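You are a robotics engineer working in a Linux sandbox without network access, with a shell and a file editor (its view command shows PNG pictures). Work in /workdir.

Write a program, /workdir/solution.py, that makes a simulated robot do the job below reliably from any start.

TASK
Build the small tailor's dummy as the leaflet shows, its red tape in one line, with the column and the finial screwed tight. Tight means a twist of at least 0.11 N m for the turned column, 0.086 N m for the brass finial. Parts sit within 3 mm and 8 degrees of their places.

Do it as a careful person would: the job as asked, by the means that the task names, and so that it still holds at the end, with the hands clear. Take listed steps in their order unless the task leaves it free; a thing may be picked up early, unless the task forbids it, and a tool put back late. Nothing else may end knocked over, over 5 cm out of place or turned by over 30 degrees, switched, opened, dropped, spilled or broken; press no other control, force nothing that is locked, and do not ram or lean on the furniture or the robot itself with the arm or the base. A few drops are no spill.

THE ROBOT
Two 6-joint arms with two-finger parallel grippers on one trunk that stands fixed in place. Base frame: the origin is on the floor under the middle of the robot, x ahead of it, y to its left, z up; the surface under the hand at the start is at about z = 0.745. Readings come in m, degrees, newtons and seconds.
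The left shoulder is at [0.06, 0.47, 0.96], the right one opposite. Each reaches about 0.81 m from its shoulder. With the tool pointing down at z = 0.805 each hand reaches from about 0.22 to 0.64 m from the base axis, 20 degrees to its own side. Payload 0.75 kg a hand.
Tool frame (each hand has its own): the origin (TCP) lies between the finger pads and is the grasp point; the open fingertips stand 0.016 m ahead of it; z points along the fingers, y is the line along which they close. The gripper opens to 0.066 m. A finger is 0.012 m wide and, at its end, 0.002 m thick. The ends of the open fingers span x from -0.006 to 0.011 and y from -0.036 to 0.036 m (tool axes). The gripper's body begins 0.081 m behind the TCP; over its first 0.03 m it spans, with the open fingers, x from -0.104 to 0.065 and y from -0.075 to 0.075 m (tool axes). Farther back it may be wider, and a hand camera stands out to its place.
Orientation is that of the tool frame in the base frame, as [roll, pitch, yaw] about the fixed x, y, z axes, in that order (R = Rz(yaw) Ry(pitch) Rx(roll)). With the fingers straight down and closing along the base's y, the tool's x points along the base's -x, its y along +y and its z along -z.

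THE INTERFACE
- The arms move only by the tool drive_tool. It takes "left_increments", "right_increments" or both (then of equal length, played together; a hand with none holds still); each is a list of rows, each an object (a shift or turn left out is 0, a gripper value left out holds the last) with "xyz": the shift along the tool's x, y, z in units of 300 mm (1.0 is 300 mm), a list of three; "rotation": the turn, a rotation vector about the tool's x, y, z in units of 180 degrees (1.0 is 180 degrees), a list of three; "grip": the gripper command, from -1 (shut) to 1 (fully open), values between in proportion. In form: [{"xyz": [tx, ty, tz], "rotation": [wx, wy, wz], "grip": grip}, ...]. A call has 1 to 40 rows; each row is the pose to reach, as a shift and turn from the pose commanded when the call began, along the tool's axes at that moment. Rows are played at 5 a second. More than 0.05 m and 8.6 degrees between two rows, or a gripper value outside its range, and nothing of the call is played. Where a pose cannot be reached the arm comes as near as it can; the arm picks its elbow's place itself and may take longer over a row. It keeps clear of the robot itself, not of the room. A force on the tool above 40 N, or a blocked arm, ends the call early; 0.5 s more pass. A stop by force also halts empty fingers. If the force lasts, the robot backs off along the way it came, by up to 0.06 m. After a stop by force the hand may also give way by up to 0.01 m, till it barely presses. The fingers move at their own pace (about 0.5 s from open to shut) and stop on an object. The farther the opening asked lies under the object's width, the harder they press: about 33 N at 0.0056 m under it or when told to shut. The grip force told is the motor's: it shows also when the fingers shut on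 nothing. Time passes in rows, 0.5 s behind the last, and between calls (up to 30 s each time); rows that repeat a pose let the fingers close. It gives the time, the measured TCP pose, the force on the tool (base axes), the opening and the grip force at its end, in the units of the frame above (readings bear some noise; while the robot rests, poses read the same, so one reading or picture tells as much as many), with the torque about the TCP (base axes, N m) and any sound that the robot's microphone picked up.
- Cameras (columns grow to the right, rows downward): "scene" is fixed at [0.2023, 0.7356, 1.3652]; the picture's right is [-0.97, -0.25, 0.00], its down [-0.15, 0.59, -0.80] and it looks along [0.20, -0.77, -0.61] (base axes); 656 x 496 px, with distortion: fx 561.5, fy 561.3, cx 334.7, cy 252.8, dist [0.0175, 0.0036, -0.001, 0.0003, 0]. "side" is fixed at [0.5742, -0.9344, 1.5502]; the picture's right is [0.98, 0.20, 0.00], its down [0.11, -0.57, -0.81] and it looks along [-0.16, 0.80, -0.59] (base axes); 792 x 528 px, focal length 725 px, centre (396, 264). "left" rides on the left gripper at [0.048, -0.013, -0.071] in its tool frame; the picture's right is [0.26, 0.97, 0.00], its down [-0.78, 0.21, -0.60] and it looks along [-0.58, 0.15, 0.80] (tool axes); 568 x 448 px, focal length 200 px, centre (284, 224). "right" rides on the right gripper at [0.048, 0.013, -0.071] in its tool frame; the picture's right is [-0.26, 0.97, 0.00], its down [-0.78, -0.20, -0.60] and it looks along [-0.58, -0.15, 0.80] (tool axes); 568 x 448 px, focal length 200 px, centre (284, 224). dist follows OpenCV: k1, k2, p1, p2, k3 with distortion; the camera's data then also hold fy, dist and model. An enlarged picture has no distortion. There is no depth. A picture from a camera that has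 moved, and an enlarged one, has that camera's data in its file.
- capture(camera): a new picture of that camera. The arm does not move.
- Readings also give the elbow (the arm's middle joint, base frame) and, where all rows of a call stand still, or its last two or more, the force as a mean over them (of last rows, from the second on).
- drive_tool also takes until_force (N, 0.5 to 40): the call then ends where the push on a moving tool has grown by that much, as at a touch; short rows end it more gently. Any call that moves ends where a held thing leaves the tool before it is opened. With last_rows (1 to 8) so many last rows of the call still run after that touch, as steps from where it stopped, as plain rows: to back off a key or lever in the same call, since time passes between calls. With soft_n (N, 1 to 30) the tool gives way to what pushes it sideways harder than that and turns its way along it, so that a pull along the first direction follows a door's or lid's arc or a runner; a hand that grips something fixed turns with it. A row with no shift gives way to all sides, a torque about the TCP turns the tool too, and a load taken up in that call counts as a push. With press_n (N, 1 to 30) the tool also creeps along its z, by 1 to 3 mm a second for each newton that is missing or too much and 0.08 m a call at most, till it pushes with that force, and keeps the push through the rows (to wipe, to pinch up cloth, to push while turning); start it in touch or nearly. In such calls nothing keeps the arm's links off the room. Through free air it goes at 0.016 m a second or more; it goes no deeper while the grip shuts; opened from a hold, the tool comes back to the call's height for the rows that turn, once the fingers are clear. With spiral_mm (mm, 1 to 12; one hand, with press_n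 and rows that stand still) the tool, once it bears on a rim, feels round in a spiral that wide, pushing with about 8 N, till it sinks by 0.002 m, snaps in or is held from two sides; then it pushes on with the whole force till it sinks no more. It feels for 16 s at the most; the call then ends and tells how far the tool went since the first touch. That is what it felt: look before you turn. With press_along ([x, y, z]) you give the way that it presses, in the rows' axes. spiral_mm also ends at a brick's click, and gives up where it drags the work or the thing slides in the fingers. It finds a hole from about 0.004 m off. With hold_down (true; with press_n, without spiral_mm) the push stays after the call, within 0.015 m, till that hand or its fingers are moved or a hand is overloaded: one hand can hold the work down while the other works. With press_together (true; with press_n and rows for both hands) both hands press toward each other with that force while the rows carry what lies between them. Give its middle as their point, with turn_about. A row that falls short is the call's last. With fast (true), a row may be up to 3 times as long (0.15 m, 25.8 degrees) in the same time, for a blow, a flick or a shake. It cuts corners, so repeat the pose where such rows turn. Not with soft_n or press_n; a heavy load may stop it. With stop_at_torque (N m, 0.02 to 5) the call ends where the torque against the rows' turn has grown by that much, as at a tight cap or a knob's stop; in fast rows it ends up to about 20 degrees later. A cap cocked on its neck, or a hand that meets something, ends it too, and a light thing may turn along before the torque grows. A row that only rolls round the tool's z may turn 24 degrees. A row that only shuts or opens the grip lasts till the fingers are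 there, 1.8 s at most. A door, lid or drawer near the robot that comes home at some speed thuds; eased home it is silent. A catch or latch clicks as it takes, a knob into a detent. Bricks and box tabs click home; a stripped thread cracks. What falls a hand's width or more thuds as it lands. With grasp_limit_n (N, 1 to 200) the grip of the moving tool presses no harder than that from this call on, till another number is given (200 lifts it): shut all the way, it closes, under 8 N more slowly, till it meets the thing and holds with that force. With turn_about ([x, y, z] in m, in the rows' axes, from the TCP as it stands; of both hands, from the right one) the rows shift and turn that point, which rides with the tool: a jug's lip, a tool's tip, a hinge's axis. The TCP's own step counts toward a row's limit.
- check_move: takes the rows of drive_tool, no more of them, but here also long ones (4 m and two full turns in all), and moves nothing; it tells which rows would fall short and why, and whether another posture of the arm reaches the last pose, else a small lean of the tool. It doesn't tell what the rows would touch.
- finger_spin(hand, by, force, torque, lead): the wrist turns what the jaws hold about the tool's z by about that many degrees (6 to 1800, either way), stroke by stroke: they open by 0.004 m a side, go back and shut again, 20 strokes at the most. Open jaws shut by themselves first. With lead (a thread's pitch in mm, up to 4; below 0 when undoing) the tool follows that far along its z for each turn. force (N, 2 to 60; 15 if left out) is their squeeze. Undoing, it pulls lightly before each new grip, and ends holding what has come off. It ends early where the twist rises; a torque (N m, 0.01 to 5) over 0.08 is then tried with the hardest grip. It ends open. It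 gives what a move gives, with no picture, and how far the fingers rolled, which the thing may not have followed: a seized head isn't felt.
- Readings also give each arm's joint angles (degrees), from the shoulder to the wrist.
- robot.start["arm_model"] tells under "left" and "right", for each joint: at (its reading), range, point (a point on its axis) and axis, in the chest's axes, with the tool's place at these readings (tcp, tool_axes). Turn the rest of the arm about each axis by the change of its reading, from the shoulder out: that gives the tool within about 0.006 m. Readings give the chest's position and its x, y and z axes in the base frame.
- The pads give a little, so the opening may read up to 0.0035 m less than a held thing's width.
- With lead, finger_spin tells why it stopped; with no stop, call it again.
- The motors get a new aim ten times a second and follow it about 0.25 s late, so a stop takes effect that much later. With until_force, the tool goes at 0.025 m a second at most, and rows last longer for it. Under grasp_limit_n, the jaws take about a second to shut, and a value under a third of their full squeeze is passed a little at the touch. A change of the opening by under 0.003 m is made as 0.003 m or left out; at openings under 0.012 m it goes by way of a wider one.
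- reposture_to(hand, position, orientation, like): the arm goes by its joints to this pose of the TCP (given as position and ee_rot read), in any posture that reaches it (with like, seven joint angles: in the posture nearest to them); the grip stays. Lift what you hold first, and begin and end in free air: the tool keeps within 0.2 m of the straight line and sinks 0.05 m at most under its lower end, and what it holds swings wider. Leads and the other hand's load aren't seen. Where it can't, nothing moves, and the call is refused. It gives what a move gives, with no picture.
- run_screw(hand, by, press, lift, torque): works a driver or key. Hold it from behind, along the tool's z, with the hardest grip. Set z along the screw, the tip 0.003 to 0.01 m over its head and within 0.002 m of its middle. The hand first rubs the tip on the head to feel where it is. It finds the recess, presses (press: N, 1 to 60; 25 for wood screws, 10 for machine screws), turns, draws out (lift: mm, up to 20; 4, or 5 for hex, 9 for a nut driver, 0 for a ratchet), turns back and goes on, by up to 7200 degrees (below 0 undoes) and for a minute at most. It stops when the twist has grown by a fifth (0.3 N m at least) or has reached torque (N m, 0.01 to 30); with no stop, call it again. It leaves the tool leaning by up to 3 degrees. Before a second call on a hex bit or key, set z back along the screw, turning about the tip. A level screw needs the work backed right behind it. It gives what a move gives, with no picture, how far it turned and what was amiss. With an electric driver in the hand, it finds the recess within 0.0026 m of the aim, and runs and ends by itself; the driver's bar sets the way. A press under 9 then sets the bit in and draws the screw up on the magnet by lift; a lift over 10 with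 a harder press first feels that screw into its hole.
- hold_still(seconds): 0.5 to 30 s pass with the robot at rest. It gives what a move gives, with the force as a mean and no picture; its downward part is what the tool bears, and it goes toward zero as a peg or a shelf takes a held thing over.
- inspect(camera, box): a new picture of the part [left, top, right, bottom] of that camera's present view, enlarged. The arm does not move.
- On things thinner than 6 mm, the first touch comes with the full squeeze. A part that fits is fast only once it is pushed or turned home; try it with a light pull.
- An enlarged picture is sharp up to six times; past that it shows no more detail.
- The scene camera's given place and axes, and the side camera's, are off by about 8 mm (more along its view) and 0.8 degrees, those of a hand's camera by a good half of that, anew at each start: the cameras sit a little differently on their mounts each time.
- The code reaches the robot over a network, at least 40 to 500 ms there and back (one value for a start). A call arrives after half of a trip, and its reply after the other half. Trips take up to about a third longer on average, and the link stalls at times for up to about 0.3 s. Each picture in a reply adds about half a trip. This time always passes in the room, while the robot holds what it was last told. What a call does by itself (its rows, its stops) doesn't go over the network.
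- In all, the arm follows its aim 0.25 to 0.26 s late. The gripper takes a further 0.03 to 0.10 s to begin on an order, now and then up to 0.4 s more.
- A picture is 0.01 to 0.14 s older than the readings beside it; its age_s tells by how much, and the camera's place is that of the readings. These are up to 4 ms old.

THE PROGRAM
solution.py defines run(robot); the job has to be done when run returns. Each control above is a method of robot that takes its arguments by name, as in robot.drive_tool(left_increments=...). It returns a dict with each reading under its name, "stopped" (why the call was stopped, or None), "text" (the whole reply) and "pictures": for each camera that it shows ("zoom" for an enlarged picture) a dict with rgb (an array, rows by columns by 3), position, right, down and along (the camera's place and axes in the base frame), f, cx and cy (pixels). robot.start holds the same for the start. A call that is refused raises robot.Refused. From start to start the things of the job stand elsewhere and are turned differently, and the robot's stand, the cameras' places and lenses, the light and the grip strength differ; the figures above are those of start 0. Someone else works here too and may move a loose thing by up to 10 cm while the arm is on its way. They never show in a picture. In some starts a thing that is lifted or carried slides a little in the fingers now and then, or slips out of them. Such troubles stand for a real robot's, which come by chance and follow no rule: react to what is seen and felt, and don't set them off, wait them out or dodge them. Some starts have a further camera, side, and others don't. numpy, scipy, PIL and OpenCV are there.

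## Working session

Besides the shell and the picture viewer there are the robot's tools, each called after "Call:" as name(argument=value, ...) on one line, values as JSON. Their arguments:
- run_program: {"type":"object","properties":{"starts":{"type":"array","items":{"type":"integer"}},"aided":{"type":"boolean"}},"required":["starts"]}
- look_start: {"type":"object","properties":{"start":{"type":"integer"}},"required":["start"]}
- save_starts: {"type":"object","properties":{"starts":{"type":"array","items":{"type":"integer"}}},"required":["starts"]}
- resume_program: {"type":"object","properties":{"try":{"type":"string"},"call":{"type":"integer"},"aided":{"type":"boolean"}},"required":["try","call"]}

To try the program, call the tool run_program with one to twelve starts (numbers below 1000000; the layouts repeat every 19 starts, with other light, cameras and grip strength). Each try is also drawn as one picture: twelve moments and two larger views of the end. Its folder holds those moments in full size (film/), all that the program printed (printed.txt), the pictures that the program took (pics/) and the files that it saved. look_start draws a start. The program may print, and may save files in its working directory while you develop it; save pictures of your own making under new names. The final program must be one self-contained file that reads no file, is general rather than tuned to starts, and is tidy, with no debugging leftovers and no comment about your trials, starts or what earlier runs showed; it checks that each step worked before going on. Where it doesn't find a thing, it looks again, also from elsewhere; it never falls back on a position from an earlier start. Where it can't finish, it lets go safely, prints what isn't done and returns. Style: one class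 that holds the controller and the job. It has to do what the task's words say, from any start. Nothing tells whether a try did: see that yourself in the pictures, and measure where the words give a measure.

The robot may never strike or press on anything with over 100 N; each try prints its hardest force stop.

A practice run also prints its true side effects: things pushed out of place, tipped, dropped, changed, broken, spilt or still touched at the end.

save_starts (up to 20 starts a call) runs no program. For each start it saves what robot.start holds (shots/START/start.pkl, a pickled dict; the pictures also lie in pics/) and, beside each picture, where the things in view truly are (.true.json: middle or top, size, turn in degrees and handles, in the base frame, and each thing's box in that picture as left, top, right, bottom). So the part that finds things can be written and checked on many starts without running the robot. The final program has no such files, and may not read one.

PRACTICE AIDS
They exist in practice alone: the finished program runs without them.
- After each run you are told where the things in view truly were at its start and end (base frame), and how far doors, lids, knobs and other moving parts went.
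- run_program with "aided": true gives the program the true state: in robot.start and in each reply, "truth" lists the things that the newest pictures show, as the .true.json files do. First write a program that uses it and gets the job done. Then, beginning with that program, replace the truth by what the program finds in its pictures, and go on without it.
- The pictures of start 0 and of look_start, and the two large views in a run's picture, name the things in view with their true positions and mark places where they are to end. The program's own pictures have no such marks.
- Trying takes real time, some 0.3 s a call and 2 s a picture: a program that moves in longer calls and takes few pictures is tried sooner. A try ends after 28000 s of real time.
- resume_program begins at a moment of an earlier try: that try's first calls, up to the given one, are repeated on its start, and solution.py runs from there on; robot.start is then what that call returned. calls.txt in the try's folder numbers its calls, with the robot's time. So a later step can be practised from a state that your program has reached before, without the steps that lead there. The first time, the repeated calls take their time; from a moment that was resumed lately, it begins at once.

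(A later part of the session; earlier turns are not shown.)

View /workdir/v/m0.png

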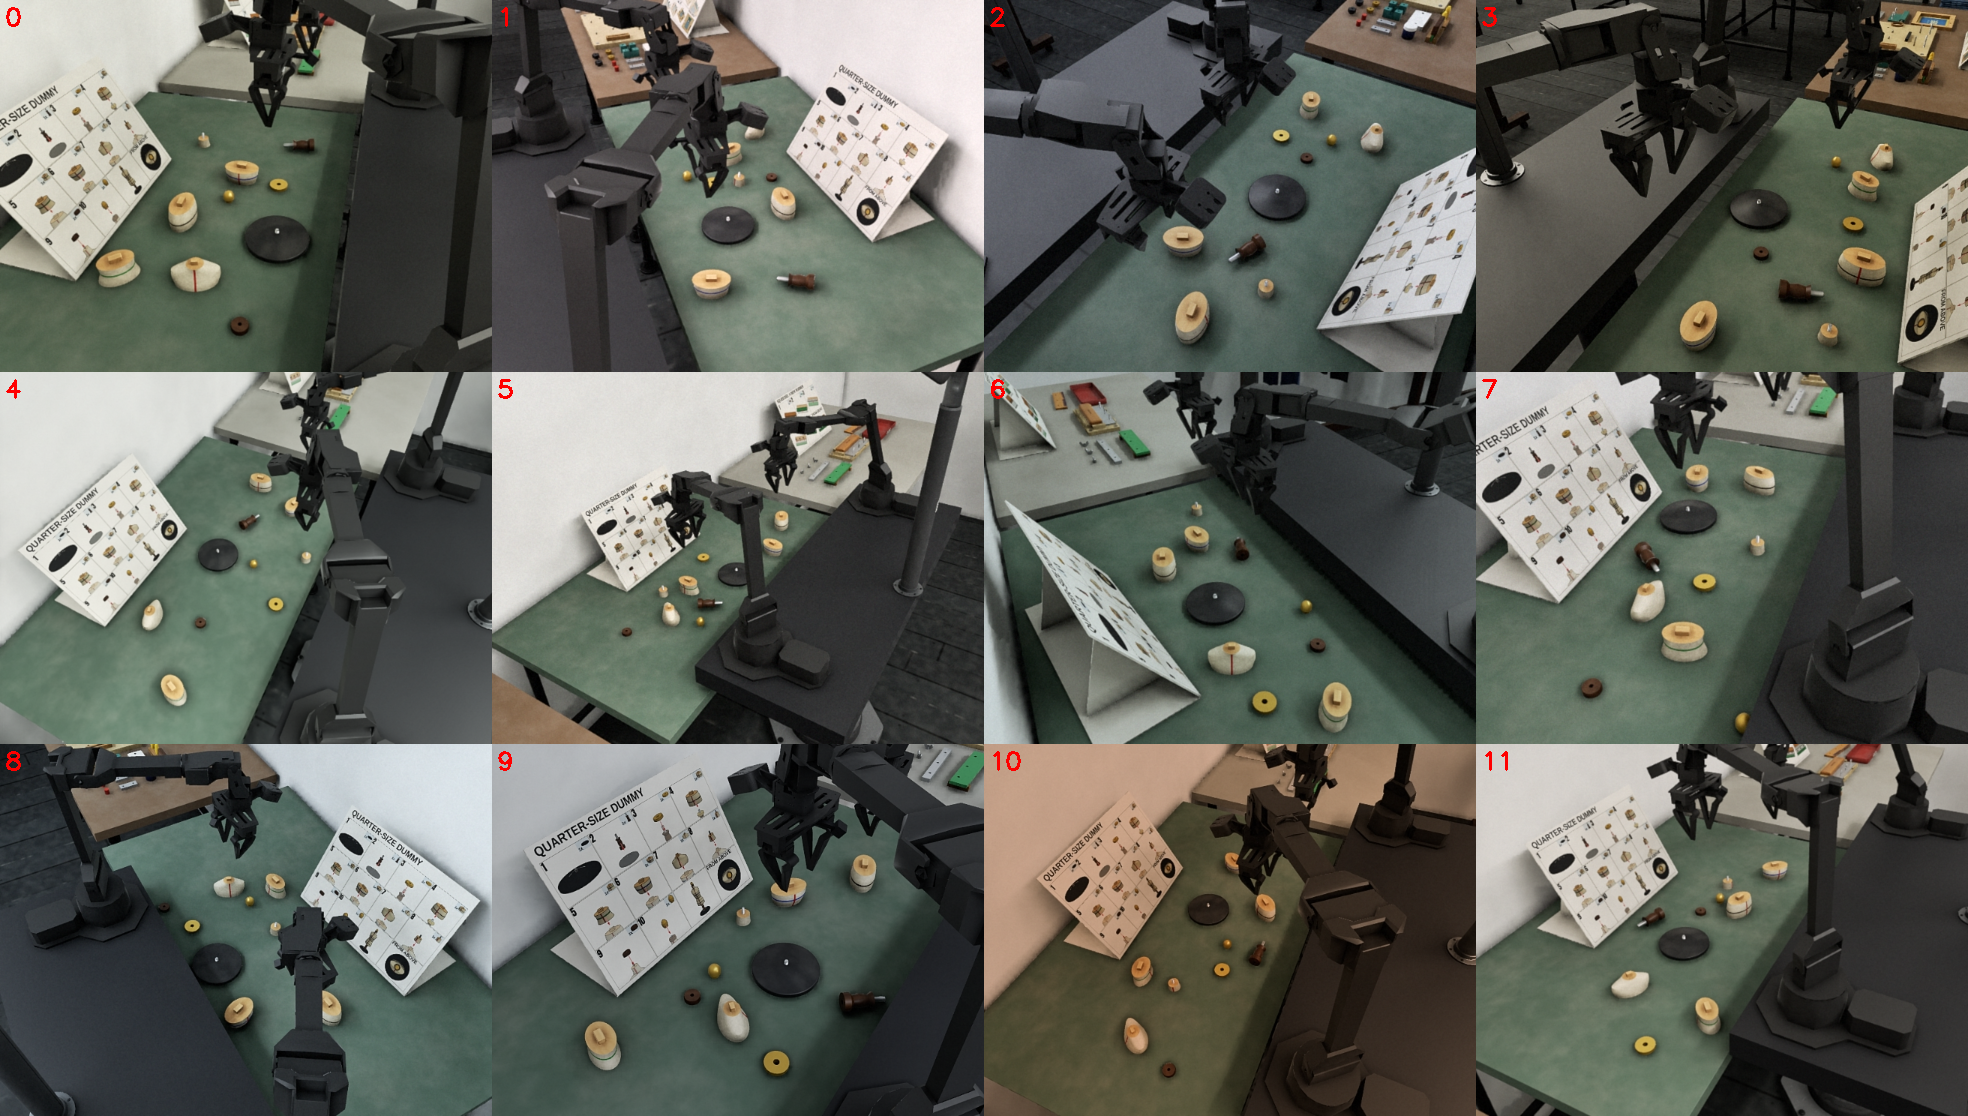

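```bash
cd /workdir; cat > solution.py <<'E'
import numpy as np, cv2, pickle
def run(robot):
    def z(cam,box,name):
        r=robot.inspect(camera=cam,box=[int(v) for v in box])
        p=r['pictures']['zoom']
        print(name,{k:(v if k!='rgb' else v.shape) for k,v in p.items()}, r.get('t'), list(r))
        cv2.imwrite(name+'.png',p['rgb'][...,::-1])
    z('scene',[40,10,360,345],'leaf')
    z('scene',[50,90,200,230],'l1')
    z('scene',[170,40,320,180],'l2')
    z('scene',[90,190,240,340],'l3')
    z('scene',[220,130,360,280],'l4')
    for t in robot.start['truth']:
        b=t['box'] if 'box' in t else None
        print(t)
E
python3 - <<'E'
import json
for t in json.load(open('/workdir/shots/9/pics/000_scene.true.json'))['things']: print(t['name'],t['box'])
E
```

```text
dummy foot [345, 265, 437, 338]
brass collar [362, 409, 396, 443]
hip block [476, 147, 512, 199]
waist block [124, 369, 172, 435]
chest block [372, 179, 419, 217]
shoulder block [300, 333, 343, 397]
neck block [325, 217, 345, 243]
neck disc [256, 326, 279, 348]
turned column [463, 330, 526, 356]
brass finial [288, 292, 305, 313]
leaflet [41, 10, 348, 338]
```

Call:
run_program(starts=[9], aided=true)

```text
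start 9: the program ran to its end; ended at 1 s after 5 calls; force stops 0; side effects: none; picture: runs/003_start9/film.png
truly, at the start (base frame, m): dummy foot middle [0.386, 0.219, 0.76], turned -81.0 degrees; brass collar middle [0.292, 0.401, 0.75], turned 96.0 degrees; hip block middle [0.387, -0.113, 0.772], turned 115.0 degrees; waist block middle [0.542, 0.546, 0.77], turned -22.0 degrees; chest block middle [0.491, 0.041, 0.768], turned -120.0 degrees; shoulder block middle [0.398, 0.375, 0.771], turned -37.0 degrees; neck block middle [0.532, 0.153, 0.764], turned 89.0 degrees; neck disc middle [0.491, 0.375, 0.75], turned 43.0 degrees; turned column middle [0.229, 0.208, 0.761], turned -137.0 degrees; brass finial middle [0.491, 0.307, 0.759], turned 83.0 degrees; leaflet middle [0.692, 0.239, 0.878], turned -92.0 degrees
truly, at the end (base frame, m): dummy foot middle [0.386, 0.219, 0.76], turned -81.0 degrees; brass collar middle [0.292, 0.401, 0.75], turned 96.0 degrees; hip block middle [0.387, -0.113, 0.772], turned 115.0 degrees; waist block middle [0.542, 0.546, 0.77], turned -22.0 degrees; chest block middle [0.491, 0.041, 0.768], turned -120.0 degrees; shoulder block middle [0.398, 0.375, 0.771], turned -37.0 degrees; neck block middle [0.532, 0.153, 0.764], turned 89.0 degrees; neck disc middle [0.491, 0.375, 0.75], turned 43.0 degrees; turned column middle [0.229, 0.208, 0.761], turned -137.0 degrees; brass finial middle [0.491, 0.307, 0.759], turned 83.0 degrees; leaflet middle [0.692, 0.239, 0.878], turned -92.0 degrees
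.5887, -0.6951]), 'along': array([ 0.399 , -0.5692, -0.7189]), 'f': 2433.6, 'cx': 650.0, 'cy': 762.8, 'age_s': 0.051, 'rgb': (502, 656, 3)} None ['stopped', 'text', '3.60 times; it has an f, cx and cy of its own', 'truth', 'pictures']
l3 {'position': array([0.0932, 0.7898, 1.4959]), 'right': array([-0.8189, -0.574 ,  0.    ]), 'down': array([-0.4127,  0.5887, -0.6951]), 'along': array([ 0.399 , -0.5692, -0.7189]), 'f': 2264.4, 'cx': 894.7, 'cy': 209.8, 'age_s': 0.034, 'rgb': (502, 656, 3)} None ['stopped', 'text', '3.35 times; it has an f, cx and cy of its own', 'truth', 'pictures']
l4 {'position': array([0.0932, 0.7898, 1.4959]), 'right': array([-0.8189, -0.574 ,  0.    ]), 'down': array([-0.4127,  0.5887, -0.6951]), 'along': array([ 0.399 , -0.5692, -0.7189]), 'f': 2265.6, 'cx': 477.4, 'cy': 410.5, 'age_s': 0.05, 'rgb': (502, 656, 3)} None ['stopped', 'text', '3.35 times; it has an f, cx and cy of its own', 'truth', 'pictures']
{'name': 'dummy foot', 'centre': [0.386, 0.219, 0.76], 'size': [0.132, 0.132, 0.03], 'yaw': -81.0, 'tilt': 0, 'foot_top_z': [0.745, 0.775]}
{'name': 'brass collar', 'centre': [0.292, 0.401, 0.75], 'size': [0.043, 0.043, 0.01], 'yaw': 96.0, 'tilt': 0, 'foot_top_z': [0.745, 0.755]}
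{'name': 'hip block', 'centre': [0.387, -0.113, 0.772], 'size': [0.087, 0.055, 0.055], 'yaw': 115.0, 'tilt': 0, 'foot_top_z': [0.745, 0.8]}
{'name': 'waist block', 'centre': [0.542, 0.546, 0.77], 'size': [0.077, 0.05, 0.05], 'yaw': -22.0, 'tilt': 0, 'foot_top_z': [0.745, 0.795]}
{'name': 'chest block', 'centre': [0.491, 0.041, 0.768], 'size': [0.082, 0.056, 0.047], 'yaw': -120.0, 'tilt': 0, 'foot_top_z': [0.745, 0.792]}
{'name': 'shoulder block', 'centre': [0.398, 0.375, 0.771], 'size': [0.091, 0.054, 0.053], 'yaw': -37.0, 'tilt': 0, 'foot_top_z': [0.745, 0.798]}
{'name': 'neck block', 'centre': [0.532, 0.153, 0.764], 'size': [0.033, 0.03, 0.038], 'yaw': 89.0, 'tilt': 0, 'foot_top_z': [0.745, 0.783]}
{'name': 'neck disc', 'centre': [0.491, 0.375, 0.75], 'size': [0.032, 0.032, 0.01], 'yaw': 43.0, 'tilt': 0, 'foot_top_z': [0.745, 0.755]}
{'name': 'turned column', 'centre': [0.229, 0.208, 0.761], 'size': [0.035, 0.035, 0.081], 'yaw': -137.0, 'tilt': 93, 'foot_top_z': [0.741, 0.781]}
{'name': 'brass finial', 'centre': [0.491, 0.307, 0.759], 'size': [0.025, 0.025, 0.029], 'yaw': 83.0, 'tilt': 0, 'foot_top_z': [0.745, 0.774]}
{'name': 'leaflet', 'centre': [0.692, 0.239, 0.878], 'size': [0.42, 0.193, 0.265], 'yaw': -92.0, 'tilt': 0, 'foot_top_z': [0.745, 1.01]}
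```

```bash
cd /workdir; ls -R runs/003_start9; cat runs/003_start9/calls.txt; head -c 1500 runs/003_start9/printed.txt
```

```text
runs/003_start9:
calls.txt
film
film.png
l1.png
l2.png
l3.png
l4.png
leaf.png
pics
printed.txt
solution.py

runs/003_start9/film:
00_0s.png
01_0s.png
02_0s.png
03_0s.png
04_0s.png
05_0s.png
06_1s.png
07_1s.png
08_1s.png
09_1s.png
10_1s.png
11_1s.png

runs/003_start9/pics:
000_left.json
000_left.png
000_right.json
000_right.png
000_scene.json
000_scene.png
000_side.json
000_side.png
001_zoom.json
001_zoom.png
002_zoom.json
002_zoom.png
003_zoom.json
003_zoom.png
004_zoom.json
004_zoom.png
005_zoom.json
005_zoom.png
1 0.1 s inspect
2 0.2 s inspect
3 0.4 s inspect
4 0.5 s inspect
5 0.7 s inspect
leaf {'position': array([0.0932, 0.7898, 1.4959]), 'right': array([-0.8189, -0.574 ,  0.    ]), 'down': array([-0.4127,  0.5887, -0.6951]), 'along': array([ 0.399 , -0.5692, -0.7189]), 'f': 1015.9, 'cx': 502.8, 'cy': 363.1, 'age_s': 0.053, 'rgb': (502, 656, 3)} None ['stopped', 'text', '1.50 times; it has an f, cx and cy of its own', 'truth', 'pictures']
l1 {'position': array([0.0932, 0.7898, 1.4959]), 'right': array([-0.8189, -0.574 ,  0.    ]), 'down': array([-0.4127,  0.5887, -0.6951]), 'along': array([ 0.399 , -0.5692, -0.7189]), 'f': 2427.9, 'cx': 1078.2, 'cy': 582.6, 'age_s': 0.035, 'rgb': (502, 656, 3)} None ['stopped', 'text', '3.59 times; it has an f, cx and cy of its own', 'truth', 'pictures']
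l2 {'position': array([0.0932, 0.7898, 1.4959]), 'right': array([-0.8189, -0.574 ,  0.    ]), 'down': array([-0.4127,  0.5887, -0.6951]), 'along': array([ 0.399 , -0.5692, -0.7189]), 'f': 2433.6, 'cx': 650.0, 'cy': 762.8, 'age_s': 0.051, 'rgb': (502, 656, 3)} None ['stopped', 'text', '3.60 times; it has an f, cx and cy of its own', 'truth', 'pictures']
l3 {'position': array([0.0932, 0.7898, 1.4959]), 'right': array([-0.8189, -0.574 ,  0.    ]), 'down': array([-0.4127,  0.5887, -0.6951]), 'along': array([ 0.399 , -0.5692, -0.7189]), 'f': 2264.4, 'cx': 894.7, 'cy': 209.8, 'age_s': 0.034, 'rgb': (502, 656, 3)} None ['stopped', 'text', '3.35 times; it has an f, cx and cy of its own', 'truth', 'pictures']
l4 {'position': array([0.0932, 0.7898, 1.4959]), 'right': array([-0.8189, -0.
```

View /workdir/runs/003_start9/leaf.png

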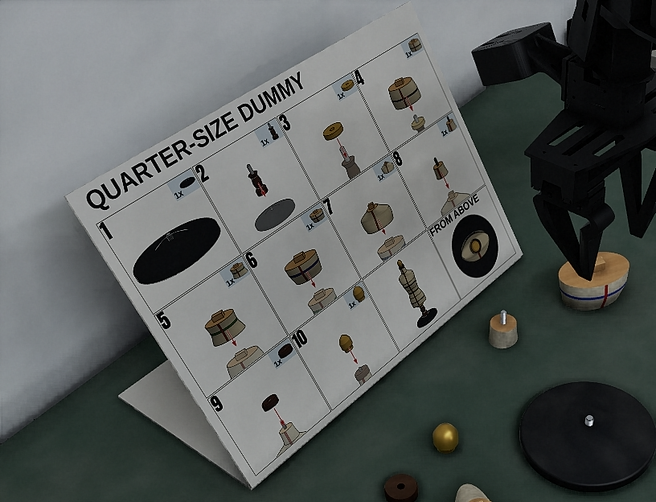

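```bash
cd /workdir; cat > solution.py <<'E'
import numpy as np, cv2, pickle
def proj(p,X):
    d=np.array(X)-p['position']
    return np.array([p['cx']+p['f']*(d@p['right'])/(d@p['along']),p['cy']+p['f']*(d@p['down'])/(d@p['along'])])
def run(robot):
    def z(cam,box,name):
        r=robot.inspect(camera=cam,box=[int(v) for v in box])
        p=r['pictures']['zoom']
        pickle.dump(p,open(name+'.pkl','wb'))
        return p['rgb']
    for cam in ['scene','side']:
        ims=[]
        P=robot.start['pictures'][cam]
        H,W=P['rgb'].shape[:2]
        for t in robot.start['truth']:
            if t['name']=='leaflet': continue
            u=proj(P,t['centre'])
            w=W/12;h=H/12
            if not(w<u[0]<W-w and h<u[1]<H-h): continue
            im=z(cam,[u[0]-w,u[1]-h,u[0]+w,u[1]+h],cam+'_'+t['name'].replace(' ','_'))
            ims.append(cv2.resize(im,(656,496)))
        while len(ims)%4: ims.append(ims[0]*0)
        cv2.imwrite(cam+'_parts.png',np.vstack([np.hstack(ims[i:i+4]) for i in range(0,len(ims),4)])[...,::-1])
    if abs(robot.start['pictures']['scene']['position'][1]-0.7898)<0.001:
        ims=[]
        for (x,y) in [(170,128),(228,105),(278,80),(135,200),(195,185),(245,150),(295,120),(175,275),(222,238),(268,205),(305,175),(110,160)]:
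            ims.append(cv2.resize(z('scene',[x-54,y-41,x+54,y+41],'c'),(656,496)))
        cv2.imwrite('leaf.png',np.vstack([np.hstack(ims[i:i+3]) for i in range(0,len(ims),3)])[...,::-1])
E
```

```text
(no output)
```

Call:
run_program(starts=[9,3], aided=true)

```text
start 9: the program ran to its end; ended at 5 s after 32 calls; force stops 0; side effects: none; picture: runs/004_start9/film.png
truly, at the start (base frame, m): dummy foot middle [0.386, 0.219, 0.76], turned -81.0 degrees; brass collar middle [0.292, 0.401, 0.75], turned 96.0 degrees; hip block middle [0.387, -0.113, 0.772], turned 115.0 degrees; waist block middle [0.542, 0.546, 0.77], turned -22.0 degrees; chest block middle [0.491, 0.041, 0.768], turned -120.0 degrees; shoulder block middle [0.398, 0.375, 0.771], turned -37.0 degrees; neck block middle [0.532, 0.153, 0.764], turned 89.0 degrees; neck disc middle [0.491, 0.375, 0.75], turned 43.0 degrees; turned column middle [0.229, 0.208, 0.761], turned -137.0 degrees; brass finial middle [0.491, 0.307, 0.759], turned 83.0 degrees; leaflet middle [0.692, 0.239, 0.878], turned -92.0 degrees
truly, at the end (base frame, m): dummy foot middle [0.386, 0.219, 0.76], turned -81.0 degrees; brass collar middle [0.292, 0.401, 0.75], turned 96.0 degrees; hip block middle [0.387, -0.113, 0.772], turned 115.0 degrees; waist block middle [0.542, 0.546, 0.77], turned -22.0 degrees; chest block middle [0.491, 0.041, 0.768], turned -120.0 degrees; shoulder block middle [0.398, 0.375, 0.771], turned -37.0 degrees; neck block middle [0.532, 0.153, 0.764], turned 89.0 degrees; neck disc middle [0.491, 0.375, 0.75], turned 43.0 degrees; turned column middle [0.229, 0.208, 0.761], turned -137.0 degrees; brass finial middle [0.491, 0.307, 0.759], turned 83.0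 degrees; leaflet middle [0.692, 0.239, 0.878], turned -92.0 degrees

start 3: the program ran to its end; ended at 7 s after 20 calls; force stops 0; side effects: none; picture: runs/004_start3/film.png
truly, at the start (base frame, m): dummy foot middle [0.306, 0.234, 0.76], turned 102.0 degrees; brass collar middle [0.51, 0.273, 0.75], turned -149.0 degrees; hip block middle [0.556, 0.145, 0.772], turned 2.0 degrees; waist block middle [0.501, 0.402, 0.77], turned 151.0 degrees; chest block middle [0.344, -0.105, 0.768], turned -87.0 degrees; shoulder block middle [0.516, 0.553, 0.771], turned -69.0 degrees; neck block middle [0.541, -0.017, 0.764], turned 177.0 degrees; neck disc middle [0.366, 0.108, 0.75], turned 4.0 degrees; turned column middle [0.473, 0.043, 0.761], turned 18.0 degrees; brass finial middle [0.414, 0.482, 0.759], turned 141.0 degrees; leaflet middle [0.732, 0.202, 0.878], turned -86.0 degrees
truly, at the end (base frame, m): dummy foot middle [0.306, 0.234, 0.76], turned 102.0 degrees; brass collar middle [0.51, 0.273, 0.75], turned -149.0 degrees; hip block middle [0.556, 0.145, 0.772], turned 2.0 degrees; waist block middle [0.501, 0.402, 0.77], turned 151.0 degrees; chest block middle [0.344, -0.105, 0.768], turned -87.0 degrees; shoulder block middle [0.516, 0.553, 0.771], turned -69.0 degrees; neck block middle [0.541, -0.017, 0.764], turned 177.0 degrees; neck disc middle [0.366, 0.108, 0.75], turned 4.0 degrees; turned column middle [0.473, 0.043, 0.761], turned 18.0 degrees; brass finial middle [0.414, 0.482, 0.759], turned 141.0 degrees; leaflet middle [0.732, 0.202, 0.878], turned -86.0 degrees
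```

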